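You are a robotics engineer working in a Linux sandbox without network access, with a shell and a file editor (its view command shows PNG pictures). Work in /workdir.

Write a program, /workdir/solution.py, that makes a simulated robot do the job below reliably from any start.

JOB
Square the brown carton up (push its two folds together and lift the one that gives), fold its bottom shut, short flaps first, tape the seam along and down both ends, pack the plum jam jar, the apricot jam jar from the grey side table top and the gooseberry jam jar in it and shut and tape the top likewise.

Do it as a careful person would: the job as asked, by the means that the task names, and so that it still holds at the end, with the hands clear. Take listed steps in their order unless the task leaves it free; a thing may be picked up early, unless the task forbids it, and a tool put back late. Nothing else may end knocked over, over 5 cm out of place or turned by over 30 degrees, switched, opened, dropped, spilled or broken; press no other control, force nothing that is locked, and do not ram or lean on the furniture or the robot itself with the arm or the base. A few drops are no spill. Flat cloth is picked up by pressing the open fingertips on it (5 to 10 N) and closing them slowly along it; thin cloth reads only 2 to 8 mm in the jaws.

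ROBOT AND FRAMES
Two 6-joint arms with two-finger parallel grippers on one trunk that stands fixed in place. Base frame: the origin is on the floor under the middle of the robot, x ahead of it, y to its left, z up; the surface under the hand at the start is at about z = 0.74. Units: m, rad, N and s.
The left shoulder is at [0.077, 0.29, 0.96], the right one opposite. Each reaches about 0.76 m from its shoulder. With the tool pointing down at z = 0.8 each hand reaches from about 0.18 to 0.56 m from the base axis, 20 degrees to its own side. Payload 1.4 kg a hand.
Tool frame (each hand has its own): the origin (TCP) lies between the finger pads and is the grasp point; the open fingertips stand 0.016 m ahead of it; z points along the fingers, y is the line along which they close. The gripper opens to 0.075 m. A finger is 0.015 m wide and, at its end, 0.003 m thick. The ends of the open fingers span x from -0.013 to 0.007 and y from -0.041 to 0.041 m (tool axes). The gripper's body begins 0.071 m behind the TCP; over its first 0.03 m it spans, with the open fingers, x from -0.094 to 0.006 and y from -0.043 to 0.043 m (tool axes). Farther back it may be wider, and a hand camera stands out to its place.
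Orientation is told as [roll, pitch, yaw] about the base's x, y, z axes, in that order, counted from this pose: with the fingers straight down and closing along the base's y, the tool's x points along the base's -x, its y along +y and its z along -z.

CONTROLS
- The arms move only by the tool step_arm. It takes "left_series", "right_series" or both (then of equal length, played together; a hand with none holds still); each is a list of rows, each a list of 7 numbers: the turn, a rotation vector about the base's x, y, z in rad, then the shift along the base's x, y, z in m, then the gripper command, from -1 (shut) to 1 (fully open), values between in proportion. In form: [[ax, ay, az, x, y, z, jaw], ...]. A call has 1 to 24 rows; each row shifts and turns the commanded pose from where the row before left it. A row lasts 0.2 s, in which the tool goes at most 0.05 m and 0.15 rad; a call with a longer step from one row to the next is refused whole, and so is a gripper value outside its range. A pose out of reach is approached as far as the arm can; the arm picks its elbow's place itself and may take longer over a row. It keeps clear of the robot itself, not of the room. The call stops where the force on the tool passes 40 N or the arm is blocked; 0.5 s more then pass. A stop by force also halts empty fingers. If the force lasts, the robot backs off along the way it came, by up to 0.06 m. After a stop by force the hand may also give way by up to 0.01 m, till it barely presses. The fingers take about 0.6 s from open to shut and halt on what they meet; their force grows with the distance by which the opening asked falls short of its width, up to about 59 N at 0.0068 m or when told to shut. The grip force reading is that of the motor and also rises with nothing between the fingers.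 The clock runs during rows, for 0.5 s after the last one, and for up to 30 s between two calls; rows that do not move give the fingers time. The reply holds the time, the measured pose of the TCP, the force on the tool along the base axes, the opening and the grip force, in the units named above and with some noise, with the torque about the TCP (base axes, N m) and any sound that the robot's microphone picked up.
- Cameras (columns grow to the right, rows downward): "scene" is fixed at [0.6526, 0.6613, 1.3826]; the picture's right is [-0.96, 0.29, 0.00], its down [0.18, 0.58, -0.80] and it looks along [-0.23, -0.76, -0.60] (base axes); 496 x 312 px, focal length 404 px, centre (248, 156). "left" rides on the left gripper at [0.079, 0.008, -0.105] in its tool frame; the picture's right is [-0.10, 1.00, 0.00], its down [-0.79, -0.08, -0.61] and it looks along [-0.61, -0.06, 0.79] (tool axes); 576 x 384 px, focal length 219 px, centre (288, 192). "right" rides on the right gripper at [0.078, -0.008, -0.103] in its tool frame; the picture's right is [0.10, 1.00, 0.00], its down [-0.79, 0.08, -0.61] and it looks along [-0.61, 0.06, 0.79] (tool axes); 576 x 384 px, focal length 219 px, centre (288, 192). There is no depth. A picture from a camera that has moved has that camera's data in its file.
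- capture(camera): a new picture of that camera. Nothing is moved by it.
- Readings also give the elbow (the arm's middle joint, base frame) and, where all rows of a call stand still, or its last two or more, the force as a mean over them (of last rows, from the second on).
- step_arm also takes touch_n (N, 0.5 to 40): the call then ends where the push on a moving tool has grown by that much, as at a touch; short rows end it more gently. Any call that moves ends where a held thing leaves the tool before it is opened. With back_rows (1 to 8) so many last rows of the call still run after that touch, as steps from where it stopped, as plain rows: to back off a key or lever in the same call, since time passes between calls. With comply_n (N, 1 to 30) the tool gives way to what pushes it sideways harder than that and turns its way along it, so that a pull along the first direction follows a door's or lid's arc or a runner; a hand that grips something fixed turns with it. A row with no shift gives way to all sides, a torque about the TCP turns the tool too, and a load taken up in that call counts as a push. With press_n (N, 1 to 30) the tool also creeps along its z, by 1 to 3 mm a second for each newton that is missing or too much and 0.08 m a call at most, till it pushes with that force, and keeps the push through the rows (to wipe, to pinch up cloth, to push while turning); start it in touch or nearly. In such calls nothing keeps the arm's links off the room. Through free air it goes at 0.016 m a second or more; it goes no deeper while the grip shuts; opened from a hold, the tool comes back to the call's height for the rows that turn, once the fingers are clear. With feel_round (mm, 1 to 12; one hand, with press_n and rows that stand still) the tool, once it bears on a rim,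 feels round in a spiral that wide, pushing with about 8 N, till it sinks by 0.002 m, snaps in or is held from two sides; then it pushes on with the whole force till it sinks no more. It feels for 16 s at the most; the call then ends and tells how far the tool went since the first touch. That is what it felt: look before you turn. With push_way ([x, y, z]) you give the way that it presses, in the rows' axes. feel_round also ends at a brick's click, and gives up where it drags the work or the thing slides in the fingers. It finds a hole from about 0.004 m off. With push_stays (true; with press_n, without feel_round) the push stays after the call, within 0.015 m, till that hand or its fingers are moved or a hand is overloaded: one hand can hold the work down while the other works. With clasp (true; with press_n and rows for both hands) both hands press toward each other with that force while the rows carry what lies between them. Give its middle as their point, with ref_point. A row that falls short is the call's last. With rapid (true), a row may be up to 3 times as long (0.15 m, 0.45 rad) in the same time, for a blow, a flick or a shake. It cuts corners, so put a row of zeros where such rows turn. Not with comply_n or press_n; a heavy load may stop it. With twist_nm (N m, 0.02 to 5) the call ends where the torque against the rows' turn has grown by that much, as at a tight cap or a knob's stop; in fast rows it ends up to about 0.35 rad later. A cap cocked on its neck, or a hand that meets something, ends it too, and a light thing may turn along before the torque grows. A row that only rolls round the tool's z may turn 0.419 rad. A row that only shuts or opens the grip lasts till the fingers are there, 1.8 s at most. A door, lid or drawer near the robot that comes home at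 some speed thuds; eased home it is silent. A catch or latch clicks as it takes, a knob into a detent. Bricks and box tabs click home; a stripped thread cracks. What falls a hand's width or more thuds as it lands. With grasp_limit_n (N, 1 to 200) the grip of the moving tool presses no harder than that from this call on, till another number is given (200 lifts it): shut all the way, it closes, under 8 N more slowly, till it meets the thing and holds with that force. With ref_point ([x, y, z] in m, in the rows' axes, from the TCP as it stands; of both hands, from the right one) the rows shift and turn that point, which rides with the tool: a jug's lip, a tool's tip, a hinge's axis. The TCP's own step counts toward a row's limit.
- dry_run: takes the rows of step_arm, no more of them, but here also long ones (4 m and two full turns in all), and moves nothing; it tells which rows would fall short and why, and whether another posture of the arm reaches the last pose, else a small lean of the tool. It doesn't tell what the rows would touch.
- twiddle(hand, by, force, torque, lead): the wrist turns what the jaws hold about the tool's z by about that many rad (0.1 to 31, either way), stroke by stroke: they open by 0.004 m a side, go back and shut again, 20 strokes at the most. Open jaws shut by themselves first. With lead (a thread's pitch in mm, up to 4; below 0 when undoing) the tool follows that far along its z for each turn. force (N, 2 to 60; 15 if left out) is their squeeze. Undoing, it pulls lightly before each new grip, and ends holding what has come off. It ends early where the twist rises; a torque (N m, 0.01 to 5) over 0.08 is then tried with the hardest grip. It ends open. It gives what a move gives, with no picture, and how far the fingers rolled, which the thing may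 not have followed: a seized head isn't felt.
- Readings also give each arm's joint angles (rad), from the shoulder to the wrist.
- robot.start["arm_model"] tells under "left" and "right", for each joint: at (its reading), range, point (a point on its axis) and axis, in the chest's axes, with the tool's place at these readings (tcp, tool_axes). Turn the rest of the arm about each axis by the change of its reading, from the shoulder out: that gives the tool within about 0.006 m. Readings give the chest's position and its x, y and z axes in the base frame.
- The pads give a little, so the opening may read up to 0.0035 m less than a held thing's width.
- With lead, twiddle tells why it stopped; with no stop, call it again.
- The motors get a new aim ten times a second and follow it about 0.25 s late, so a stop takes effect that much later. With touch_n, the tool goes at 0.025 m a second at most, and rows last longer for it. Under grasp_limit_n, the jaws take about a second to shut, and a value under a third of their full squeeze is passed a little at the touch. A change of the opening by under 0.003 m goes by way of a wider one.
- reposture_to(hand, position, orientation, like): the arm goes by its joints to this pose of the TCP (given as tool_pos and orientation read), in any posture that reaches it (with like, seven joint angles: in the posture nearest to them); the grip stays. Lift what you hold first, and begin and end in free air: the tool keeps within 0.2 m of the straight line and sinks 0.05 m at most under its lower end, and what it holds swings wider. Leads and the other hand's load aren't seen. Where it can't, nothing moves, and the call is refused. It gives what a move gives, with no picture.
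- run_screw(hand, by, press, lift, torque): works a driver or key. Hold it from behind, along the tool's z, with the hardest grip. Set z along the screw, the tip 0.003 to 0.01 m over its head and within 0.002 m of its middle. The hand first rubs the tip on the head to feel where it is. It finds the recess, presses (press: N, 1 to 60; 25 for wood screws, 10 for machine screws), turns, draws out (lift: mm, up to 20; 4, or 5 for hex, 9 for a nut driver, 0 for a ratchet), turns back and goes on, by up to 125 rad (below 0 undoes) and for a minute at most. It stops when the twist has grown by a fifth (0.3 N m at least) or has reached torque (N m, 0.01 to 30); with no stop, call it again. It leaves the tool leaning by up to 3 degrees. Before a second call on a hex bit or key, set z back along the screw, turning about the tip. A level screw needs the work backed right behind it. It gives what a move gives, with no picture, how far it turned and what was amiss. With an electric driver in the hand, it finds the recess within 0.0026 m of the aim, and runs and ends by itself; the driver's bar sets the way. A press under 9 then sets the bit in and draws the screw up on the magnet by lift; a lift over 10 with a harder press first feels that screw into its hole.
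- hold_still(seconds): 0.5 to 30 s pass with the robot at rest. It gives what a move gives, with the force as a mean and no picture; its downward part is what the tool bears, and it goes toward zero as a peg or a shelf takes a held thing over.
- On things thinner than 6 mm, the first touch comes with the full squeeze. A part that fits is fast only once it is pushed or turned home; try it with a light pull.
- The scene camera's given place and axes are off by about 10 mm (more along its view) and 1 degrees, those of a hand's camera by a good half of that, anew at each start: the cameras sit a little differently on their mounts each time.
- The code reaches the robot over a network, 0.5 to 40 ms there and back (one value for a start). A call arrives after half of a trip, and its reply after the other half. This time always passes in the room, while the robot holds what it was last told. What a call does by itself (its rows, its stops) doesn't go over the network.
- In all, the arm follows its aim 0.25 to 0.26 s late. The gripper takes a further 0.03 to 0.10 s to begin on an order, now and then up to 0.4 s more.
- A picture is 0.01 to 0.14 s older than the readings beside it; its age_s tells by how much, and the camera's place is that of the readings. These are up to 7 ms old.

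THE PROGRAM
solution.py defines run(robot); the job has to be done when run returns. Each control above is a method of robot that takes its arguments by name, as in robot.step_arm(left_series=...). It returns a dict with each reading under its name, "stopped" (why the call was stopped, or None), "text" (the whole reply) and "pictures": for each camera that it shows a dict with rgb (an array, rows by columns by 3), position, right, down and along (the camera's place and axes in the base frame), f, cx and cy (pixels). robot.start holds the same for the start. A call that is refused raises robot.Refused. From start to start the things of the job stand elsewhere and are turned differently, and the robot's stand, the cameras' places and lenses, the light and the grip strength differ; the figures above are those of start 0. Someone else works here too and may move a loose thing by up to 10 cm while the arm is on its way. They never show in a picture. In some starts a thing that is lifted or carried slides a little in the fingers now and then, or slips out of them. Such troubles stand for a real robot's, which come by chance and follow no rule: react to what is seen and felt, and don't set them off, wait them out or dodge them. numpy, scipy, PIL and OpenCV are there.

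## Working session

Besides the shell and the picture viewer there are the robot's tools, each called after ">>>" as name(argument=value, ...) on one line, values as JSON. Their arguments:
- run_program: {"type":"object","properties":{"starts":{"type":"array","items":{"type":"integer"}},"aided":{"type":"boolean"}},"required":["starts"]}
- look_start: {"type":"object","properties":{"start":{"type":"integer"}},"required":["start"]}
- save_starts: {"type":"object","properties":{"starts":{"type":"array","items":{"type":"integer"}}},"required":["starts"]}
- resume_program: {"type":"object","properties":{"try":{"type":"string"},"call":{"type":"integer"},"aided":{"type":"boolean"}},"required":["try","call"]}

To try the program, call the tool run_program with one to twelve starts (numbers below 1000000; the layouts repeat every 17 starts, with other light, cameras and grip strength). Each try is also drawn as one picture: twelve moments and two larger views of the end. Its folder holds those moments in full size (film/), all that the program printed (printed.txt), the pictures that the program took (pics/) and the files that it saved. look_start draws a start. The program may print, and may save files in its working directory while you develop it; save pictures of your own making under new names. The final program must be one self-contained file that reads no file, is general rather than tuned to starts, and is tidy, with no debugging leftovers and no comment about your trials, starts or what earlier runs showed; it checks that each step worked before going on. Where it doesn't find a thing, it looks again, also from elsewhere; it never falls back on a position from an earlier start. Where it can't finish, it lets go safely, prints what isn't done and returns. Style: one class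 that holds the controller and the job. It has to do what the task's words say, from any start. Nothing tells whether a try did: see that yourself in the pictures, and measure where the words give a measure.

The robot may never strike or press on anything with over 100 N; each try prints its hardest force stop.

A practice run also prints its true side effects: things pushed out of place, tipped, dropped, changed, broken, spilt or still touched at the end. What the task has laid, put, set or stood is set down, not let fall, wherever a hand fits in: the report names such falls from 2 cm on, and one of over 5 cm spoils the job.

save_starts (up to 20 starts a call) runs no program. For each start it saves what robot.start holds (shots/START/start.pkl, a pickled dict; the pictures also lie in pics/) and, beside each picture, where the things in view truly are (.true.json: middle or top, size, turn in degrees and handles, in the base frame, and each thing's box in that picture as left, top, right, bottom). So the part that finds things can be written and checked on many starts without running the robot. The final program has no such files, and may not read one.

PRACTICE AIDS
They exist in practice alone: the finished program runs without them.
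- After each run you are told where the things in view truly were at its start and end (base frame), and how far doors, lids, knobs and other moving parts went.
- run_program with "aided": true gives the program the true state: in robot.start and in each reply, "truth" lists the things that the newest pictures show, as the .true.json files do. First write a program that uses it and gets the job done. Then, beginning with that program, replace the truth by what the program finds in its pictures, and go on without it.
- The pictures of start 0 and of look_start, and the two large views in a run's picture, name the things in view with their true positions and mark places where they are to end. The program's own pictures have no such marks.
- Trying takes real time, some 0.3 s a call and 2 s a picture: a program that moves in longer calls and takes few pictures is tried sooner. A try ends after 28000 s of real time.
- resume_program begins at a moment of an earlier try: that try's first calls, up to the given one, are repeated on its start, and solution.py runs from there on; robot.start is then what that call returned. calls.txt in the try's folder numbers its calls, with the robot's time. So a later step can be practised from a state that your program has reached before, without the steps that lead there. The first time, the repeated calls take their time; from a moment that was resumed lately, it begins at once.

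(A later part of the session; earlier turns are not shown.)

```bash
cd /workdir; cat src/c_motion.py
```

```text
class Unfinished(Exception):
    """A step of the job could not be done."""


class CartonPacker:
    """Squares, tapes, packs and shuts the carton with two soft arms, their cameras and a tape gun."""

    def __init__(self, robot):
        self.robot = robot
        self.reply = robot.start
        self.random = np.random.default_rng(0)
        self.errors = {h: ERROR_MEAN.copy() for h in HANDS}
        self.sent = {h: self.read_pose(h) for h in HANDS}
        self.aim = {h: self.joints(h) for h in HANDS}
        self.jaw = {h: 1.0 for h in HANDS}
        self.slack = {h: np.zeros(6) for h in HANDS}
        self.trim = {h: np.zeros(6) for h in HANDS}
        self.push = {h: np.zeros(3) for h in HANDS}
        self.held = {h: None for h in HANDS}
        self.mount = {}
        for h in HANDS:
            (p, R), view = self.read_pose(h), self.raw_view(robot.start, h)
            self.mount[h] = R.T @ (view['place'] - p), R.T @ view['axes']
        self.obstacles = {}
        self.origin, self.axes, self.opening, self.flaps = None, None, FLAT, {}

    # ------------------------------------------------------------ readings

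    def read_pose(self, hand):
        R = Rotation.from_euler('xyz', self.reply[hand + '_orientation']).as_matrix() @ np.diag([-1.0, 1, -1])
        return np.array(self.reply[hand + '_tool_pos'], float), R

    def joints(self, hand):
        return solve_arm(hand, *self.read_pose(hand))

    def pose(self, hand):
        return true_pose(hand, self.joints(hand), self.errors[hand])

    def aimed(self, hand):
        return true_pose(hand, self.aim[hand], self.errors[hand])

    def posture(self, hand, p, R):
        return readings_for(hand, p, R, self.errors[hand])

    def width(self, hand):
        return self.reply[hand + '_width']

    def working_point(self, hand):
        return (self.held[hand] or {}).get('point', TIP)

    def load_torque(self, hand, q):
        held = self.held[hand]
        return joint_torque(hand, q, held['weight'] * UP, held['middle']) if held else np.zeros(6)

    def exerted(self, hand, point=None):
        """The force that the hand exerts at a point, from how far its joints give."""
        q, point = self.joints(hand), self.working_point(hand) if point is None else point
        give = solve_arm(hand, *self.sent[hand]) - q - self.slack[hand] * FRICTION - self.load_torque(hand, q) / STIFFNESS
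        levers = np.array([joint_torque(hand, q, axis, point) for axis in np.eye(3)]).T
        noise = STIFFNESS * FRICTION
        return np.linalg.lstsq(levers / noise[:, None], give * STIFFNESS / noise, rcond=None)[0]

    # ------------------------------------------------------------ moving

    def command(self, hand, q, push):
        """The pose to ask for so that the soft joints come to q, given friction, load and push."""
        torque = joint_torque(hand, q, push, self.working_point(hand)) + self.load_torque(hand, q)
        q = q + self.slack[hand] * FRICTION + self.trim[hand] + torque / STIFFNESS
        return chain(hand, np.clip(q, LIMITS[:, 0] + 0.002, LIMITS[:, 1] - 0.002))[:2]

    def play(self, tracks, jaws=None, pushes=None, **options):
        """Take the hands through postures, one a row. Returns why a call was cut short, or None."""
        count = len(next(iter(tracks.values())))
        rows, poses = {h: [] for h in tracks}, {h: [self.sent[h]] for h in tracks}
        start = dict(self.push)
        self.jaw.update(jaws or {})
        self.push.update(pushes or {})
        for i in range(count):
            goals = {}
            for h, track in tracks.items():
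                step = track[i] - self.aim[h]
                self.aim[h] = track[i]
                self.slack[h] = np.clip(self.slack[h] + step / 0.002, -1, 1)
                self.trim[h] = self.trim[h] * np.exp(-np.abs(step) / 0.15)
                p, R = self.command(h, track[i], start[h] + (self.push[h] - start[h]) * (i + 1) / count)
                goals[h] = rotvec(R @ poses[h][-1][1].T), p - poses[h][-1][0]
            parts = int(max(max(np.linalg.norm(a) / 0.148, np.linalg.norm(d) / 0.049) for a, d in goals.values())) + 1
            for h, (a, d) in goals.items():
                for _ in range(parts):
                    rows[h].append([float(x) for x in (*a / parts, *d / parts, self.jaw[h])])
                    poses[h].append((poses[h][-1][0] + d / parts, turn(a / parts) @ poses[h][-1][1]))
        total = len(next(iter(rows.values())))
        for first in range(0, total, 24):
            self.reply = self.robot.step_arm(**{h + '_series': rows[h][first:first + 24] for h in tracks}, **options)
            why = self.reply['stopped'] or ('out of reach' if 'out of reach' in self.reply['text'] else None)
            for h in tracks:
                self.sent[h] = poses[h][min(first + 24, total)]
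                if why:
                    self.sent[h], self.aim[h] = self.read_pose(h), self.joints(h)
                    self.slack[h], self.trim[h], self.push[h] = np.zeros(6), np.zeros(6), np.zeros(3)
            if why:
                return why
        return None

    def go(self, step=0.02, swing=0.1, jaws=None, pushes=None, rest=0, **paths):
        """Move one hand or both along straight pieces through their lists of poses (p, R)."""
        tracks = {h: [] for h in paths}
        now = {h: self.aimed(h) for h in paths}
        for poses in zip(*paths.values()):
            legs = {h: (p - now[h][0], rotvec(R @ now[h][1].T)) for h, (p, R) in zip(paths, poses)}
            count = int(max(max(np.linalg.norm(d) / step, np.linalg.norm(a) / swing) for d, a in legs.values())) + 1
            share = np.arange(1, count + 1)[:, None] / count
            for (h, (d, a)), pose in zip(legs.items(), poses):
                tracks[h] += list(self.posture(h, now[h][0] + share * d, turn(share * a) @ now[h][1]))
                now[h] = pose
        for h, track in tracks.items():
            if joint_margin(np.array(track)).min() < -0.05:
                raise Unfinished(f'the {h} arm does not reach that far')
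            track += track[-1:] * rest
        return self.play(tracks, jaws, pushes)

    def shift(self, hand, by, **options):
        p, R = self.aimed(hand)
        return self.go(**{hand: [(p + by, R)]}, **options)

    def stay(self, rows=1, jaws=None, pushes=None, **options):
        hands = list({**(jaws or {}), **(pushes or {})}) or HANDS
        return self.play({h: [self.aim[h]] * rows for h in hands}, jaws, pushes, **options)

    def settle(self, *hands, within=0.001, tries=4):
        """Work off what the joints' friction leaves of the way."""
        for _ in range(tries):
            late = [h for h in hands if np.linalg.norm(self.pose(h)[0] - self.aimed(h)[0]) > within]
            if not late:
                return
            for h in late:
                miss = self.aim[h] - self.joints(h)
                way = np.where(np.abs(miss) > 0.001, np.sign(miss), 0)
                onward = way * self.slack[h] > 0.9
                self.trim[h] = np.clip(self.trim[h] + np.where(onward, miss, 0.3 * miss), -0.05, 0.05)
                self.slack[h] = np.where(way == 0, self.slack[h], way)
            self.play({h: [self.aim[h]] for h in late})

    # ------------------------------------------------------------ keeping clear

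    def balls(self, hand, q, width=None):
        """Centres and radii of balls round the forearm, the hand and what it holds."""
        width = self.width(hand) if width is None else width
        p, R = true_pose(hand, q, self.errors[hand])
        points = chain(hand, q + self.errors[hand][:6])[2]
        shape = hand_balls(hand, width)
        shape = np.vstack([[(-0.003, s * (width / 2 + 0.002), 0.007, 0.009) for s in (-1, 1)], shape])
        if self.held[hand]:
            shape = np.vstack([shape, self.held[hand]['balls']])
        elbow, knuckle, wrist = (points[..., i, None, :] for i in (2, 3, 4))
        arm = [elbow + np.linspace(0, 1, 6)[:, None] * (knuckle - elbow), (knuckle + wrist) / 2]
        centres = np.concatenate([p[..., None, :] + shape[:, :3] @ np.swapaxes(R, -1, -2)] + arm, -2)
        return centres, np.r_[shape[:, 3], [0.04] * 6, 0.045]

    def carton_distance(self, P):
        Q = (P - self.origin) @ self.axes
        return np.minimum.reduce([box_distance((Q - origin) @ axes, low, high)
                                  for origin, axes, low, high in carton_panels(self.opening, self.flaps).values()])

    def gaps(self, hand, q, width=None, ignore=(), other=None, tips=True):
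        """The free room round the arm at each posture, by obstacle."""
        P, radii = self.balls(hand, q, width)
        if not tips:
            P, radii = P[..., 2:, :], radii[2:]
        trunk = [box_distance(P, vec(-0.06, -0.415, 0.82), vec(0.165, 0.415, 0.86))]
        trunk += [post_distance(P, shoulder(h), 0.06, 1.0) for h in HANDS]
        room = {'table': P[..., 2] - TABLE, 'trunk': np.minimum.reduce(trunk) - 0.02}
        room.update({name: distance(P) for name, distance in self.obstacles.items() if name not in ignore})
        if self.origin is not None and 'carton' not in ignore:
            room['carton'] = self.carton_distance(P)
        if 'arm' not in ignore:
            centres, sizes = self.balls(OTHER[hand], self.aim[OTHER[hand]] if other is None else other)
            square = np.sum(P * P, -1)[..., None] - 2 * P @ np.swapaxes(centres, -1, -2) + np.sum(centres ** 2, -1)[..., None, :]
            sizes = sizes + 0.025 * (sizes > 0.039)
            room['arm'] = (np.sqrt(np.maximum(square, 0)) - sizes).min(-1) - 0.008 - 0.025 * (radii > 0.039)
        return {name: (distance - radii).min(-1) for name, distance in room.items()}

    def room(self, hand, q, **options):
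        return np.minimum.reduce(list(self.gaps(hand, q, **options).values()))

    def route(self, hand, goal, width, ignore=()):
        """Postures that lead to the goal through free air, or None."""
        start = self.aim[hand]
        ends = self.gaps(hand, np.array([start, goal]), width, ignore)

        def free(a, b):
            q = np.linspace(a, b, int(np.abs(b - a).max() / 0.04) + 2)
            near = [np.abs(q - end).max(1) * 0.05 - 0.002 for end in (start, goal)]
            return all((gap >= np.minimum(0.025, np.minimum(ends[name][0] + near[0], ends[name][1] + near[1]))).all()
                       for name, gap in self.gaps(hand, q, width, ignore).items())

        if free(start, goal):
            return [goal]
        trees = [[(start, [])], [(goal, [goal])]]
        for attempt in range(500):
            side, spread = attempt % 2, min(0.15 + attempt / 300, 0.8)
            base = trees[side][self.random.integers(len(trees[side]))][0]
            p, R = true_pose(hand, base, self.errors[hand])
            toward = true_pose(hand, (goal, start)[side], self.errors[hand])
            share = self.random.uniform(0, 0.6)
            p = p + share * (toward[0] - p) + spread * (self.random.normal(size=3) * 0.12 + 0.2 * UP)
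            q = base + share * ((goal, start)[side] - base) + spread * 0.4 * self.random.normal(size=6)
            q = self.posture(hand, p, true_pose(hand, q, self.errors[hand])[1])
            if joint_margin(q) < 0.03:
                continue
            links = [next((n for n in sorted(tree, key=lambda n: np.abs(n[0] - q).max())[:2] if free(n[0], q)), None)
                     for tree in trees]
            if links[0] and links[1]:
                return links[0][1] + [q] + links[1][1]
            if links[0]:
                trees[0].append((q, links[0][1] + [q]))
            if links[1]:
                trees[1].append((q, [q] + links[1][1]))
        return None

    def travel(self, hand, p, R, jaw=None, ignore=(), pace=0.1):
        """Bring a hand to a pose through free air."""
        jaw = self.jaw[hand] if jaw is None else jaw
        width = self.width(hand) if self.held[hand] else max(self.width(hand), (jaw + 1) * 0.0375)
        stops = self.route(hand, self.posture(hand, p, R), width, ignore)
        if stops is None:
            raise Unfinished(f'the {hand} arm finds no free way')
        track = []
        for a, b in zip([self.aim[hand]] + stops, stops):
            track += list(np.linspace(a, b, int(np.abs(b - a).max() / pace) + 2)[1:])
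        if len(track) > 2:
            track[-1:] = [0.35 * track[-2] + 0.65 * track[-1], 0.1 * track[-2] + 0.9 * track[-1], track[-1]]
        why = self.play({hand: track}, {hand: jaw})
        if why:
            raise Unfinished(f'the {hand} arm was stopped on its way: {why}')

    def choose(self, hand, p, R, cost, width=0.0, enough=0.02, **options):
        """Of candidates (rows), each a series of poses (columns), the one with most reach and room at least cost."""
        q = self.posture(hand, p, np.broadcast_to(R, p.shape + (3,)))
        margin = joint_margin(q).min(1)
        score = 2 * np.minimum(margin, 0.3) - cost
        order = [i for i in np.argsort(-score) if margin[i] > 0.03]
        best = (-np.inf, None)
        for first in range(0, len(order), 100):
            batch = np.array(order[first:first + 100])
            if score[batch[0]] + 1 < best[0]:
                break
            room = self.room(hand, q[batch], width=width, **options).min(1)
            total = np.where(room > 0, score[batch] + np.minimum(room / enough, 1), -np.inf)
            best = max(best, (total.max(), batch[total.argmax()]), key=lambda b: b[0])
        return best[1]

    def park(self, hand):
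        self.travel(hand, vec(0.27, -0.42 * SIDE[hand], 0.99), frame(-UP, x=-X))

    # ------------------------------------------------------------ looking

    @staticmethod
    def raw_view(reply, name):
        picture = reply['pictures'][name]
        left, _, right = np.linalg.svd(np.column_stack([picture[k] for k in ('right', 'down', 'along')]))
        return {'name': name, 'rgb': np.asarray(picture['rgb']), 'place': np.array(picture['position'], float),
                'axes': left @ right, 'f': picture['f'], 'centre': vec(picture['cx'], picture['cy'])}

    def placed(self, view, errors):
        """The view with its camera where it truly is, given its arm's errors."""
        p, R = true_pose(view['name'], view['q'], errors)
        place, axes = self.mount[view['name']]
        return {**view, 'place': p + R @ (place + errors[6:9]), 'axes': R @ turn(errors[9:12]) @ axes,
                'f': view['lens'] * (1 + errors[22])}

    def look(self, name):
        if name in HANDS:
            self.play({name: [self.aim[name]]})
        view = self.raw_view(self.robot.capture(camera=name), name)
        colour = cv2.GaussianBlur(view['rgb'].astype(np.float32), (0, 0), 0.5)
        view.update(warm=colour[..., 0] - colour[..., 2], grey=colour.mean(2))
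        if name not in HANDS:
            return view
        place, axes = self.mount[name]
        R = view['axes'] @ axes.T
        view.update(q=solve_arm(name, view['place'] - R @ place, R), width=self.width(name), lens=view['f'])
        return self.placed(view, self.errors[name])

    def viewpoints(self, hand, target, distances, count=3000, steep=0.5):
        """Tool poses, in reach and in free air, from which the hand's camera has the target in its clear half."""
        draw = self.random.uniform
        R = leaning(draw(-np.pi, np.pi, count), 1.4 * np.sqrt(draw(0, 1, count)), draw(-np.pi, np.pi, count))
        sight = spin(R, unit(np.stack([draw(-0.35, -0.15, count), draw(-0.3, 0.3, count), np.ones(count)], 1)))
        p = target - sight * draw(*distances, count)[:, None] - R @ self.mount[hand][0]
        q = self.posture(hand, p, R)
        good = np.nonzero((joint_margin(q) > 0.12) & (sight[:, 2] < -steep))[0][:count // 12]
        good = good[self.room(hand, q[good], width=0.075) > 0.03]
        return p[good], R[good], q[good]

    def flat_edges(self, view, origin, axes, reach):
        """Marks of the flat carton that show in a view: their numbers, where they show and their normals."""
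        points, outward, slot = flat_marks()
        pixels, normals = edge_normals(view, origin + points @ axes.T, np.cross(UP, outward) @ axes.T, outward @ axes.T)
        found, drop = steepest_drop(view['warm'], pixels, normals, reach)
        inside, outside = sample(view['warm'], found - 2 * normals), sample(view['grey'], found + 3.5 * normals)
        good = in_sight(view, pixels) & (drop > 0.12 * inside) & (inside > 35) & np.where(slot, reach < 4, outside > 70)
        return np.nonzero(good)[0], (found - 0.55 * normals)[good], normals[good]

    def calibrate(self, views, reaches=(24, 12, 6, 3, 2)):
        """Fit both arms' errors and the flat carton's place to views of the carton and of the fingertips."""
        points = flat_marks()[0]
        tips = {h: fingertip_pixels([v for v in views if v['name'] == h]) for h in HANDS}
        apexes = np.array([(0.006, -0.0391, 0.016), (0.006, 0.0391, 0.016)])
        mean, spread = np.r_[ERROR_MEAN, ERROR_MEAN, 0, 0, 0], np.r_[ERROR_SPREAD, ERROR_SPREAD, 0.03, 0.03, 0.1]

        def unpack(z):
            x = mean + z * spread
            return {'left': x[:23], 'right': x[23:46]}, self.origin + np.r_[x[46:48], 0], turn(x[48] * UP) @ self.axes

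        def misses(z, marks):
            errors, origin, axes = unpack(z)
            return [np.sum((project(self.placed(v, errors[v['name']]), origin + points[i] @ axes.T) - at) * n, 1)
                    for v, (i, at, n) in zip(views, marks)]

        def residuals(z, marks, scale):
            errors, parts = unpack(z)[0], [z, 0.35 * softened(np.concatenate(misses(z, marks)), scale)]
            for h in HANDS:
                view = self.placed(next(v for v in views if v['name'] == h), errors[h])
                p, R = true_pose(h, view['q'], errors[h])
                if tips[h] is not None:
                    parts.append((project(view, p + apexes @ R.T) - tips[h]).ravel() / 0.3)
            return np.concatenate(parts)

        z = np.zeros(len(mean))
        for reach in reaches:
            errors, origin, axes = unpack(z)
            marks = [self.flat_edges(self.placed(v, errors[v['name']]), origin, axes, reach) for v in views]
            z = least_squares(residuals, z, args=(marks, max(0.5, reach / 6)), max_nfev=6).x
        agreeing = [np.sum(np.abs(m) < 1) for m in misses(z, marks)]
        self.errors, self.origin, self.axes = unpack(z)
        return agreeing

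    def survey(self, hand, count):
        """Views of the flat carton from postures as unlike as can be."""
        p, R, q = self.viewpoints(hand, self.origin - 0.07 * self.axes[:, 0], (0.22, 0.36), count=6000)
        taken = [self.aim[hand]]
        for _ in range(count):
            taken.append(q[np.linalg.norm((q[:, None] - taken) * (2, 2, 2, 1.5, 1.5, 0.7), axis=2).min(1).argmax()])
        views = []
        for goal in sorted(taken[1:], key=lambda g: g[5]):
            self.travel(hand, *true_pose(hand, goal, self.errors[hand]), jaw=1.0)
            views.append(self.look(hand))
        return views

    def refit_flat(self, views, reaches=(20, 10, 5, 3, 2)):
        """Fit the flat carton's place to new views. Returns how many marks agree."""
        points = flat_marks()[0]

        def placed(x):
            return self.origin + np.r_[x[:2], 0], turn(x[2] * UP) @ self.axes

        def misses(x, marks):
            origin, axes = placed(x)
            return np.concatenate([np.sum((project(v, origin + points[i] @ axes.T) - at) * n, 1)
                                   for v, (i, at, n) in zip(views, marks)])

        x = np.zeros(3)
        for reach in reaches:
            marks = [self.flat_edges(v, *placed(x), reach) for v in views]
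            x = least_squares(lambda x: np.r_[softened(misses(x, marks), max(0.7, reach / 5)), x / (0.03, 0.03, 0.2)],
                              x, x_scale=(1, 1, 6)).x
        agreeing = np.sum(np.abs(misses(x, marks)) < 1.5)
        self.origin, self.axes = placed(x)
        return agreeing

    def look_at(self, hand, target, distances=(0.2, 0.3), steep=0.6):
        """A view of a target from the handiest place."""
        p, R, q = self.viewpoints(hand, target, distances, steep=steep)
        i = np.linalg.norm(q - self.aim[hand], axis=1).argmin()
        self.travel(hand, p[i], R[i])
        return self.look(hand)

    def drag_flat(self, by, angle, hand='right'):
        """Slide and turn the flat carton under two open fingertips."""
        middle = self.origin + self.axes @ vec(-0.07, 0, 0.013)
        R = leaning(*grid([0.0], [0.0], np.arange(-3.1, 3.1, 0.1)))
        turns = np.array([np.eye(3)] * 2 + [turn(angle * UP)])
        series = turns @ R[:, None]
        p = middle + np.array([0.035 * UP, 0 * UP, by]) - series @ TIP
        i = self.choose(hand, p, series, 0.3 * np.abs(R[:, :, 1] @ self.axes[:, 1]), width=0.075, tips=False)
        self.travel(hand, p[i, 0], series[i, 0], jaw=1.0)
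        self.go(**{hand: [(p[i, 1], series[i, 1])]}, step=0.006)
        self.stay(2, pushes={hand: -4 * UP}); self.show(hand)
        self.stay(2, pushes={hand: -4 * UP + 2.5 * unit(by)})
        self.go(**{hand: [(p[i, 2], series[i, 2])]}, step=0.006, swing=0.04, rest=1); self.show(hand)
        self.shift(hand, 0.04 * UP, step=0.012, pushes={hand: np.zeros(3)})
        self.origin = middle + by + turn(angle * UP) @ (self.origin - middle)
        self.axes = turn(angle * UP) @ self.axes
```

```bash
cd /workdir; cat src/d_carton.py src/e_flaps.py dev.py off.py t1.py
```

```text
    # ------------------------------------------------------------ squaring and turning the carton

    def at(self, *local):
        return self.origin + self.axes @ vec(*local)

    def square_up(self, hold=20):
        """Hold the lower layer by its flap, lift the free fold and push it toward the other one till past square."""
        u, v = self.axes[:, 0], self.axes[:, 1]
        azimuth, tilt, roll = grid(bearing(v) + np.arange(-0.5, 0.51, 0.05), np.arange(0.5, 1.2, 0.05), (-np.pi / 2, np.pi / 2))
        R = leaning(azimuth, tilt, roll)
        edge = self.at(-0.02, -0.114, 0.0115) - 0.01 * np.abs(R[:, :, 0] @ v)[:, None] * v - R @ TIP
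        pin = edge[:, None] + np.array([0.03 * UP - 0.008 * v, -0.008 * v, 0.002 * v, 0.005 * v - 0.004 * UP])
        i = self.choose('left', pin[:, :3], R[:, None], np.abs(azimuth - bearing(v)) + np.abs(tilt - 0.9),
                        tips=False, ignore=['carton', 'arm'], enough=0.003)
        if i is None:
            raise Unfinished('the lower flap is out of reach')
        pin = [(p, R[i]) for p in pin[i]]

        angles = np.radians([6, 12, 20, 30, 45, 60, 75, 90, 105, 120, 135])
        radii = np.interp(angles, np.radians([20, 60]), [0.135, 0.122])
        arc = np.stack([-LONG / 2 - radii * np.cos(angles) - CARD * np.sin(angles), 0 * angles,
                        CARD + radii * np.sin(angles) - CARD * np.cos(angles)], 1)
        arc = np.vstack([(-0.249, 0, 0.035), (-0.249, 0, 0.002), (-0.236, 0, 0.002), arc])
        azimuth, tilt, roll, across = grid(bearing(u) + np.arange(-0.6, 0.61, 0.1), np.arange(0.3, 1.0, 0.05),
                                           (-np.pi / 2, np.pi / 2), np.arange(-0.035, 0.036, 0.01))
        R = leaning(azimuth, tilt, roll)
        tip = TIP - np.sign(R[:, 2, 1, None]) * Y * 0.0315
        offset = across[:, None] * v - 0.01 * np.abs(R[:, :, 0] @ u)[:, None] * u - spin(R, tip)
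        hook = self.origin + arc @ self.axes.T + offset[:, None]
        cost = 0.5 * np.abs(azimuth - bearing(u)) + np.abs(tilt - 0.7) + 5 * np.abs(across + 0.02)
        i = self.choose('right', hook, R[:, None], cost, width=0.06, tips=False, ignore=['carton'], enough=0.025,
                        other=self.posture('left', *pin[-1]))
        if i is None:
            raise Unfinished('the free fold is out of reach')
        hook = [(p, R[i]) for p in hook[i]]; show=lambda:self.show('right',pt=tip[i])
        self.travel('right', *hook[0], jaw=0.6)
        self.travel('left', *pin[0], jaw=-1.0)
        self.go(left=pin[1:2], right=hook[1:2], step=0.008)
        self.settle(*HANDS, within=0.0007)
        self.go(left=pin[2:], step=0.002)
        self.stay(3, pushes={'left': -6 * UP})
        self.go(right=hook[2:3], step=0.003)
        self.stay(3, pushes={'right': 3 * u}); show()
        self.go(right=hook[3:5], step=0.004); show()
        self.go(right=hook[5:8], step=0.006, pushes={'right': 1.5 * u}); show()
        self.go(right=hook[8:], step=0.01, pushes={'right': 1.5 * (u - UP)}); show(); self.look('scene'); self.state()
        self.robot.hold_still(seconds=hold)
        self.go(right=hook[-2:9:-1], step=0.015, pushes={'right': np.zeros(3)})
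        self.shift('right', -0.04 * u + 0.02 * UP)
        self.shift('left', -0.03 * v + 0.02 * UP, step=0.008, pushes={'left': np.zeros(3)})
        self.opening = np.pi / 2

    def middle(self):
        return self.at(-SHORT / 2 * np.cos(self.opening), 0, CARD + SHORT / 2 * np.sin(self.opening))

    def panel(self, name):
        """Middle of a flap's crease (or of a wall), and the directions along, outward and to its inner face."""
        origin, axes = carton_panels(self.opening, self.flaps)[name][:2]
        return self.at(*origin), self.axes @ axes

    def carry_carton(self, name, spot, direction, hand='right'):
        """Take the carton by a long flap and stand it with that flap up, at a spot, its long side in a direction."""
        crease, axes = self.panel(name)
        along, _, inward = self.panel(name[0])[1].T
        out = np.cross(along, inward) * np.sign(np.cross(along, inward) @ axes[:, 1])
        hinge, rise = np.cross(inward, out), np.pi / 2 if out[2] < 0.7 else 0.0
        askew, droop, flip, side, half = grid(np.arange(-0.9, 0.91, 0.1), np.arange(0, 0.51, 0.1) if rise else [0.0], (-1, 1),
                                              (-0.03, 0, 0.03), (0, np.pi))
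        bent = turn(droop[:, None] * hinge)
        R = bent @ frame(np.tan(askew)[:, None] * hinge - out, y=flip[:, None] * inward)
        lead = spin(bent, 0.055 * out) + side[:, None] * hinge
        yaw = (direction + half - bearing(hinge) + np.pi) % (2 * np.pi) - np.pi
        height, drop = crease[2] - TABLE, DEEP + FLAP if name[1] == 'bottom' else DEEP + CARD
        goal = vec(*spot[:2], TABLE + drop) - spin(turn(yaw[:, None] * UP) @ turn(rise * hinge), inward) * (SHORT + CARD) / 2
        places, turns = [crease + lead - 0.042 * R[:, :, 2] - 0.015 * droop[:, None] * UP, crease + lead], [R, R]
        for share, lift, moved in ((0.3, 0.035, 0), (0.6, 0.055, 0), (0.9, 0.06, 0.3), (1, 0.06, 0.65), (1, 0.05, 1), (1, 0, 1)):
            M = turn(moved * yaw[:, None] * UP) @ turn(share * (rise - droop[:, None]) * hinge)
            place = crease + moved * (goal - crease)
            place[:, 2] = TABLE + height + share * (drop - height) + (lift if rise else min(lift, 0.015))
            places.append(place + spin(M, lead))
            turns.append(M @ R)
        places.append(places[-1] - 0.042 * turns[-1][:, :, 2])
        turns.append(eased(hand, places[-1], turns[-1]))
        turns[0] = R if rise else eased(hand, places[0], R)
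        places, turns = np.stack(places, 1), np.stack(turns, 1)
        cost = 0.5 * np.abs(askew) + droop + 3 * np.abs(side) + 0.2 * np.abs(yaw)
        i = self.choose(hand, places, turns, cost, width=0.05, ignore=['carton'])
        if i is None:
            raise Unfinished('the flap to carry the carton by is out of reach')
        path = list(zip(places[i], turns[i])); print('carry',askew[i],droop[i],flip[i],side[i],yaw[i])
        self.travel(hand, *path[0], jaw=0.5)
        self.go(**{hand: path[1:2]}, step=0.01)
        self.stay(6, jaws={hand: -1.0})
        self.go(**{hand: path[2:7]}, step=0.012, swing=0.06)
        self.go(**{hand: path[7:8]}, step=0.005)
        self.stay(5, jaws={hand: 0.5})
        self.go(**{hand: path[8:]}, step=0.01)
        M = turn(yaw[i] * UP) @ turn(rise * hinge)
        self.origin, self.axes = goal[i] + M @ (self.origin - crease), M @ self.axes

    # ------------------------------------------------------------ flaps

    def flap_stroke(self, name, angles, R, tip, aside, radius=0.057):
        """Places of the tool (candidates by angles) at which the edge of one pad holds a flap at each angle."""
        origin, axes = carton_panels(self.opening, {name: angles})[name][:2]
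        along, out, inner = np.moveaxis(self.axes @ axes, -1, 0)
        back = np.sign(tip[:, 1:2]) * (R[:, :, 1] @ inner.T)
        lead = CARD / 2 + 0.008 * np.abs(R[:, :, 0] @ inner.T) + 0.003 * np.maximum(back, 0)
        return self.at(*origin) + radius * out + aside[..., None] * along - lead[..., None] * inner - spin(R, tip)[:, None]

    def walls(self):
        """The short walls by the hand that is nearer, and the long walls, nearer one first."""
        short = sorted(('left', 'right'), key=lambda wall: np.linalg.norm(self.panel(wall)[0] - shoulder('left')))
        long = sorted(('front', 'back'), key=lambda wall: np.linalg.norm(self.panel(wall)[0] - shoulder('right')))
        return dict(zip(HANDS, short)), long

    def fold_short(self, end, width=0.026):
        """Fold both short flaps at once, and leave them under the two fingertips of the right hand."""
        short, long = self.walls()
        across = self.panel(long[0])[1][:, 2]
        angles = np.radians([-5, 0, 10, 20, 30, 45, 60, 75, 90, 99, 99])
        before, plans, other = dict(self.flaps), {}, None
        self.flaps.update({(wall, end): np.maximum(angles, 0) for wall in short.values()})
        for hand in ('right', 'left'):
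            along, _, inward = self.panel(short[hand])[1].T
            ahead, sideways, flip = grid(np.arange(0.2, 1.05, 0.1) if hand == 'left' else [0.0], np.arange(-0.9, 0.91, 0.1), (-1, 1))
            R = frame(np.tan(ahead)[:, None] * inward + np.tan(sideways)[:, None] * along - UP, y=flip[:, None] * (inward + 0.5 * ahead[:, None] * UP))
            tip = TIP - flip[:, None] * Y * width / 2
            aside = np.full((1, len(angles)), np.clip(0.05 * (self.opening - np.pi / 2), -0.01, 0.01))
            aside[0, -1] = (0.0 if hand == 'right' else -0.022) * (across @ along)
            p = self.flap_stroke((short[hand], end), angles, R, tip, aside)
            i = self.choose(hand, p, R[:, None], np.abs(ahead - 0.6) + 0.5 * np.abs(sideways), width, 0.006, tips=False,
                            ignore=['arm'] if other is None else [], other=other)
            if i is None:
                raise Unfinished('a short flap is out of reach')
            plans[hand], other = [(place, R[i]) for place in p[i]], self.posture(hand, p[i], R[i]); print('short',hand,ahead[i],sideways[i],flip[i])
        self.flaps = before
        for hand in ('right', 'left'):
            self.travel(hand, plans[hand][0][0] + 0.035 * UP, plans[hand][0][1], jaw=width / 0.0375 - 1)
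        self.go(**{h: plans[h][:1] for h in HANDS}, step=0.007)
        inward = {h: self.panel(short[h])[1][:, 2] for h in HANDS}
        for first, last in ((1, 4), (4, 6), (6, 7), (7, 8), (8, 10), (10, 11)):
            a = angles[last - 1]
            force = 3.5 if first == 1 else np.clip(np.mean([np.linalg.norm(self.exerted(h)) for h in HANDS]), 2, 5.5)
            pushes = {h: min(force, 2 if last > 8 else 9) * (inward[h] * np.cos(a) - UP * np.sin(a)) for h in HANDS}
            self.go(**{h: plans[h][first:last] for h in HANDS}, step=0.004, pushes=pushes); self.show(*HANDS); self.look('left'); self.state()
        R = plans['right'][0][1]
        self.go(right=plans['right'][8:4:-1] + [(plans['right'][5][0] + 0.015 * UP, R)], step=0.008, pushes={'right': np.zeros(3)})
        self.flaps.update({(short['left'], end): angles[-1], (short['right'], end): np.radians(56)})
        self.stay(3, jaws={'right': 1.0}); self.look('right'); self.look('scene'); self.truth_carton(); self.ck('half')
        along, _, inward = self.panel(short['right'])[1].T
        tip = TIP - np.sign(R[:, 1] @ inward) * Y * 0.0375
        p = self.flap_stroke((short['right'], end), np.radians([42, 54, 65, 75, 85, 94]), R[None], tip[None],
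                             np.full((1, 6), 0.012 * (across @ along)), radius=0.0635)[0]
        self.go(right=[(p[0], R)], step=0.008)
        self.settle('right')
        self.go(right=[(place, R) for place in p[1:]], step=0.004, pushes={'right': -3 * UP}); self.show(*HANDS); self.look('left'); self.state()
        self.shift('left', 0.03 * UP - 0.07 * self.aimed('left')[1][:, 2], step=0.012, pushes={'left': np.zeros(3)})
        self.stay(2, pushes={'right': -4.5 * UP}); self.show(*HANDS); self.look('right'); self.look('scene'); self.truth_carton()
        self.flaps.update({(wall, end): np.radians(92) for wall in short.values()})

    def fold_long(self, name, meanwhile=None):
        """Grip a long flap at its end with the left hand and turn it about its crease."""
        crease, axes = self.panel(name)
        along, _, inward = self.panel(name[0])[1].T
        way = along * np.sign(along @ (crease - shoulder('left')))
        hinge = np.cross(UP, inward)
        angles = np.radians([0, 0, 20, 40, 55, 70, 82, 45, 45])
        tilt, flip, depth = grid(np.arange(0.7, 1.6, 0.1), (-1, 1), (0.015, 0.025))
        R = frame(np.sin(tilt)[:, None] * way - np.cos(tilt)[:, None] * UP, y=flip[:, None] * inward)
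        M = turn(angles[:, None] * hinge)
        lead = 0.048 * UP + (depth[:, None] - LONG / 2) * way
        p = crease + spin(M, lead[:, None] - np.r_[0.05, [0] * 7, 0.05][:, None] * R[:, None, :, 2])
        R = M @ R[:, None]
        before = self.flaps.pop(name, 0.0)
        self.flaps[name] = np.radians(-90)
        i = self.choose('left', p[:, :5], R[:, :5], np.abs(tilt - 1.3) + 10 * np.abs(depth - 0.025)
                        + 9 * (joint_margin(self.posture('left', p, R)).min(1) < 0.03), 0.02, 0.01, ignore=['carton'])
        self.flaps[name] = before
        if i is None:
            raise Unfinished('a long flap is out of reach')
        path = list(zip(p[i], R[i])); print('long',tilt[i],flip[i],depth[i])
        self.travel('left', *path[0], jaw=-0.3)
        self.go(left=path[1:2], step=0.008)
        self.stay(5, jaws={'left': -1.0}); self.show(*HANDS); self.look('scene'); self.state()
        self.go(left=path[2:5], swing=0.06, pushes={'left': -2.5 * UP}); self.show(*HANDS); self.look('left'); self.state()
        self.flaps[name] = angles[4]
        if meanwhile:
            meanwhile()
        self.go(left=path[5:7], swing=0.06, rest=5); self.show('left'); self.look('left'); self.state()
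        self.go(left=path[7:8], swing=0.08, pushes={'left': np.zeros(3)})
        self.stay(4, jaws={'left': -0.3})
        self.go(left=path[8:], step=0.01); self.look('left'); self.state()
        self.flaps[name] = angles[-1]

    def fold_flaps(self, end):
        """Fold the short flaps, then the long ones, which keep the short ones down."""
        def let_go():
            self.shift('right', -0.09 * self.aimed('right')[1][:, 2], step=0.012, pushes={'right': np.zeros(3)})
            self.park('right')
        self.fold_short(end); self.ck('short')
        near, far = self.walls()[1]
        self.fold_long((near, end), let_go)
        self.fold_long((far, end))
import glob,pickle,os,sys,time,json
open('/workdir/all.py','w').write(''.join(open(_f).read() for _f in sorted(glob.glob('/workdir/src/*.py'))))
exec(compile(open('/workdir/all.py').read(),'/workdir/all.py','exec'))
np.set_printoptions(precision=4,suppress=True,linewidth=170)
def f(v,d=0): return '('+','.join('%.*f'%(d,x+0.) for x in np.round(v,d))+')'
class Spy:
    def __init__(s,robot): s._r=robot; s.start=robot.start; s.Refused=robot.Refused; s.n=0; s.T={}; s.seen=[]; s.note(robot.start)
    def note(s,r):
        if r.get('truth'): s.seen=[t['name'].replace('brown carton ','') for t in r['truth']]; s.T.update(zip(s.seen,r['truth']))
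    def __getattr__(s,k):
        def call(**kw):
            r=getattr(s._r,k)(**kw); s.n+=1; s.note(r)
            for l in r['text'].split('\n'):
                if 'out of reach' in l or 'sound' in l or 'heard' in l: print('   [%d] %s'%(s.n,l[:200]))
            if r.get('stopped'): print('   [%d] STOP %s'%(s.n,r['stopped'][:160]))
            return r
        return call
class Dev(CartonPacker):
    def __init__(s,robot):
        spy=Spy(robot); t=robot.start['t']
        if t>0:
            for fn in sorted(glob.glob('/workdir/runs/*/ck_*_%.1f.pkl'%t),reverse=True):
                d,n,T,rp=pickle.load(open(fn,'rb'))
                if np.abs(np.array(rp['right_tool_pos']+rp['left_tool_pos'])-(list(robot.start['right_tool_pos'])+list(robot.start['left_tool_pos']))).max()<0.0015: break
            else: raise RuntimeError('no checkpoint')
            s.__dict__.update(d); s.robot=spy; spy.n=n; spy.T={**T,**spy.T}; s.reply=robot.start; s.obstacles={}; s.rebuild()
        else: super().__init__(spy)
    def play(s,tracks,*a,**k):
        why=super().play(tracks,*a,**k)
        if why:
            for h in tracks: print('      gaps',h,{n:int(g*1000) for n,g in s.gaps(h,s.joints(h),other=s.joints(OTHER[h])).items() if g<0.05},f(s.joints(h),2))
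        return why
    def choose(s,hand,p,R,cost,width=0.0,enough=0.02,**o):
        i=super().choose(hand,p,R,cost,width,enough,**o)
        if i is None:
            q=s.posture(hand,p,np.broadcast_to(R,p.shape+(3,))); m=joint_margin(q); ok=np.nonzero(m.min(1)>0.03)[0]
            print('  no choice',hand,'feasible per column',(m>0.03).sum(0),'all',len(ok),'of',len(m))
            if len(ok):
                ok=ok[::len(ok)//300+1]; g=s.gaps(hand,q[ok],width=width,**o); k=np.minimum.reduce(list(g.values())).min(1).argmax()
                print('   best room',{n:f(x[k]*1000) for n,x in g.items() if x[k].min()<0.005})
            else:
                k=m.min(1).argmax(); print('   best',f(m[k],2),f(q[k,m[k].argmin()],2))
        return i
    def rebuild(s): s.truth_obstacles()
    def ck(s,name):
        s.stay(1)
        d={k:v for k,v in s.__dict__.items() if k not in ('robot','reply','obstacles')}
        pickle.dump((d,s.robot.n,s.robot.T,{k:list(s.reply[k]) for k in ('right_tool_pos','left_tool_pos')}),open('ck_%d_%.1f.pkl'%(s.robot.n,s.reply['t']),'wb')); print('CK',name,'call',s.robot.n)
    def truth_obstacles(s):
        T=s.robot.T
        for n,t in T.items():
            if 'jar' in n: s.obstacles[n]=lambda P,c=np.array(t['centre']):post_distance(P,c,0.026,c[2]+0.031)
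        if 'red tape gun' in T and not any(s.held.values()):
            t=T['red tape gun']
            def gun(P,c=vec(*t['centre'][:2],.74),M=turn(UP*np.radians(t['yaw']))):
                Q=(P-c)@M; return np.minimum.reduce([post_distance(Q,vec(0.035,0.007),0.055,0.058),box_distance(Q,vec(-0.153,-0.03,0),vec(0,-0.006,0.048)),box_distance(Q,vec(0.08,-0.062,0),vec(0.154,-0.02,0.056))])
            s.obstacles['gun']=gun
        if 'carton leaflet' in T:
            t=T['carton leaflet']
            def leaf(P,c=vec(*t['centre'][:2],.74),M=turn(UP*np.radians(t['yaw']))):
                Q=(P-c)@M; return np.maximum.reduce([np.abs(Q[...,0])-0.21,Q[...,2]-0.265,-(Q[...,1]+0.0965)*0.855+Q[...,2]*0.519])
            s.obstacles['leaflet']=leaf
    def truth_flat(s):
        t=s.robot.T['inside']; u=heading(np.radians(t['yaw']+180)); v=np.cross(u,UP)
        return vec(*t['top'][:2],.74)+0.042*v,np.column_stack([u,v,UP])
    def loc(s,p): return (p-s.origin)@s.axes
    def show(s,*hands,pt=None):
        o='[%d]'%s.robot.n; pt0=pt
        for h in hands:
            pt=s.working_point(h) if pt0 is None else pt0
            p,R=s.pose(h); a,Ra=s.aimed(h)
            o+=' |%s tip%s e%s r%.0f F%s w%.1f'%(h[0],f(s.loc(p+R@pt)*1000,1),f((p+R@pt-a-Ra@pt)@s.axes*1000,1),np.linalg.norm(rotvec(R@Ra.T))*57.3,f(s.exerted(h,pt)@s.axes,1),s.width(h)*1000)
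        print(o)
    def state(s):
        T=s.robot.T; o=' '.join('%s%s:%d'%(n[0],n.split()[1][0],T[n]['now']) for n in sorted(s.robot.seen) if 'now' in T[n] and abs(T[n]['now'])>1.5 and not n.startswith(('back wall','right wall')))
        t=T.get('brown carton',{}); print('    ',o,'| F',f((s.loc(s.cal(t.get('centre',(0,0,0))))-(0,0,0.002))*1000),t.get('yaw'),t.get('tilt'),'' if 'brown carton' in s.robot.seen else 'old')
    def begin(s):
        s.truth_obstacles(); s.origin,s.axes=s.truth_flat(); t0=time.time(); views=[]
        s.obstacles['air']=lambda P:P[...,2]-0.8
        s.park('left')
        for h in ('right','left'):
            views+=s.survey(h,8); s.park(h)
        del s.obstacles['air']; t1=time.time(); o,a=s.truth_flat()
        n=s.calibrate(views); print('calib',f(n),'time %.0f %.0f'%(t1-t0,time.time()-t1),'shift',f((s.origin-o)*1000,1),f(rotvec(s.axes@a.T)*1000))
        for h in HANDS: print(h,f(s.errors[h]*1000))
        s.gauge=(s.axes@a.T,s.origin-s.axes@a.T@o)
    def cal(s,p): return s.gauge[0]@np.array(p,float)+s.gauge[1]
    def truth_carton(s):
        """Carton pose, opening and flaps from the newest true state."""
        T=s.robot.T; names=[n for n in s.robot.seen if n.endswith(('flap','wall')) or n=='brown carton']
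        key=lambda n:'front' if n=='brown carton' else n.split()[0] if n.endswith('wall') else tuple(n.split()[:2])
        for n in names:
            if n.endswith('flap'): s.flaps[key(n)]=np.radians(T[n]['now'])
            if n.endswith('wall'): s.opening=np.radians(180-T[n]['now'] if 'back' in n else T[n]['now'])
        P=carton_panels(s.opening,s.flaps); a=[];b=[]
        for n in names:
            o,A,lo,hi=P[key(n)]; a.append(o+A@(lo+hi)/2); b.append(s.cal(T[n]['centre']))
        a,b=np.array(a),np.array(b); U,S,V=np.linalg.svd((b-b.mean(0)).T@(a-a.mean(0))); M=U@np.diag([1,1,-np.linalg.det(U@V)])@V
        o=b.mean(0)-M@a.mean(0); print('     truth',len(a),'res %.1f'%(np.abs(a@M.T+o-b).max()*1000),'moved',f((o-s.origin)*1000),f(rotvec(M@s.axes.T)*57.3,1),'open %.1f'%np.degrees(s.opening),' '.join('%s%s:%d'%(k[0][0],k[1][0],np.degrees(x)) for k,x in s.flaps.items() if abs(x)>0.03))
        s.origin,s.axes=o,M
    def truth_gun(s):
        t=s.robot.T['red tape gun']; return vec(*t['centre']),turn(UP*np.radians(t['yaw']))
    def gunstate(s):
        t=s.robot.T['red tape gun']; print('     gun',f(np.array(t['centre'])*1000),t['yaw'],t['tilt'],t.get('handles'),'' if 'red tape gun' in s.robot.seen else 'old')
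    def give(s,h):
        return (solve_arm(h,*s.sent[h])-s.joints(h))
from dev import *
class Mock:
    """Ideal kinematic robot."""
    class Refused(Exception): pass
    def __init__(s,start):
        s.start=start; s.r={k:v for k,v in start.items() if k not in ('truth',)}; s.r.update(text='',stopped=None); s.log=[]
        s.P={h:(np.array(start[h+'_tool_pos'],float),Rotation.from_euler('xyz',start[h+'_orientation']).as_matrix()@np.diag([-1.,1,-1])) for h in HANDS}
    def step_arm(s,**k):
        s.r=dict(s.r)
        for h in HANDS:
            rows=k.get(h+'_series',[])
            for row in rows:
                p,R=s.P[h]; s.P[h]=(p+row[3:6],turn(np.array(row[:3]))@R); s.r[h+'_width']=(row[6]+1)*0.0375
            if rows: n=len(rows)
            s.r[h+'_tool_pos']=s.P[h][0]; s.r[h+'_orientation']=Rotation.from_matrix(s.P[h][1]@np.diag([-1.,1,-1])).as_euler('xyz')
        s.r['t']+=0.2*n+0.5
        return s.r
    def hold_still(s,seconds): s.r['t']+=seconds; return s.r
def load(run,call):
    fn=glob.glob('/workdir/runs/%s*/ck_%d_*.pkl'%(run,call))[0]
    d,n,T,rp=pickle.load(open(fn,'rb'))
    s=Dev.__new__(Dev); s.__dict__.update(d); st={'t':float(fn.split('_')[-1][:-4]),'text':''}
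    for h in HANDS:
        p,R=s.sent[h]; st[h+'_tool_pos']=p; st[h+'_orientation']=Rotation.from_matrix(R@np.diag([-1.,1,-1])).as_euler('xyz'); st[h+'_width']=(s.jaw[h]+1)*0.0375
    s.robot=Spy(Mock(st)); s.robot.T=T; s.robot.n=n; s.reply=st; s.obstacles={}; s.rebuild()
    s.look=lambda *a:None; s.truth_carton=lambda:None; s.state=lambda:None; s.show=lambda *a,**k:None; s.ck=lambda n:None; s.settle=lambda *a,**k:None; s.gunstate=lambda:None
    return s
from off import *
import solution
solution.job(load(sys.argv[1],int(sys.argv[2])))
```

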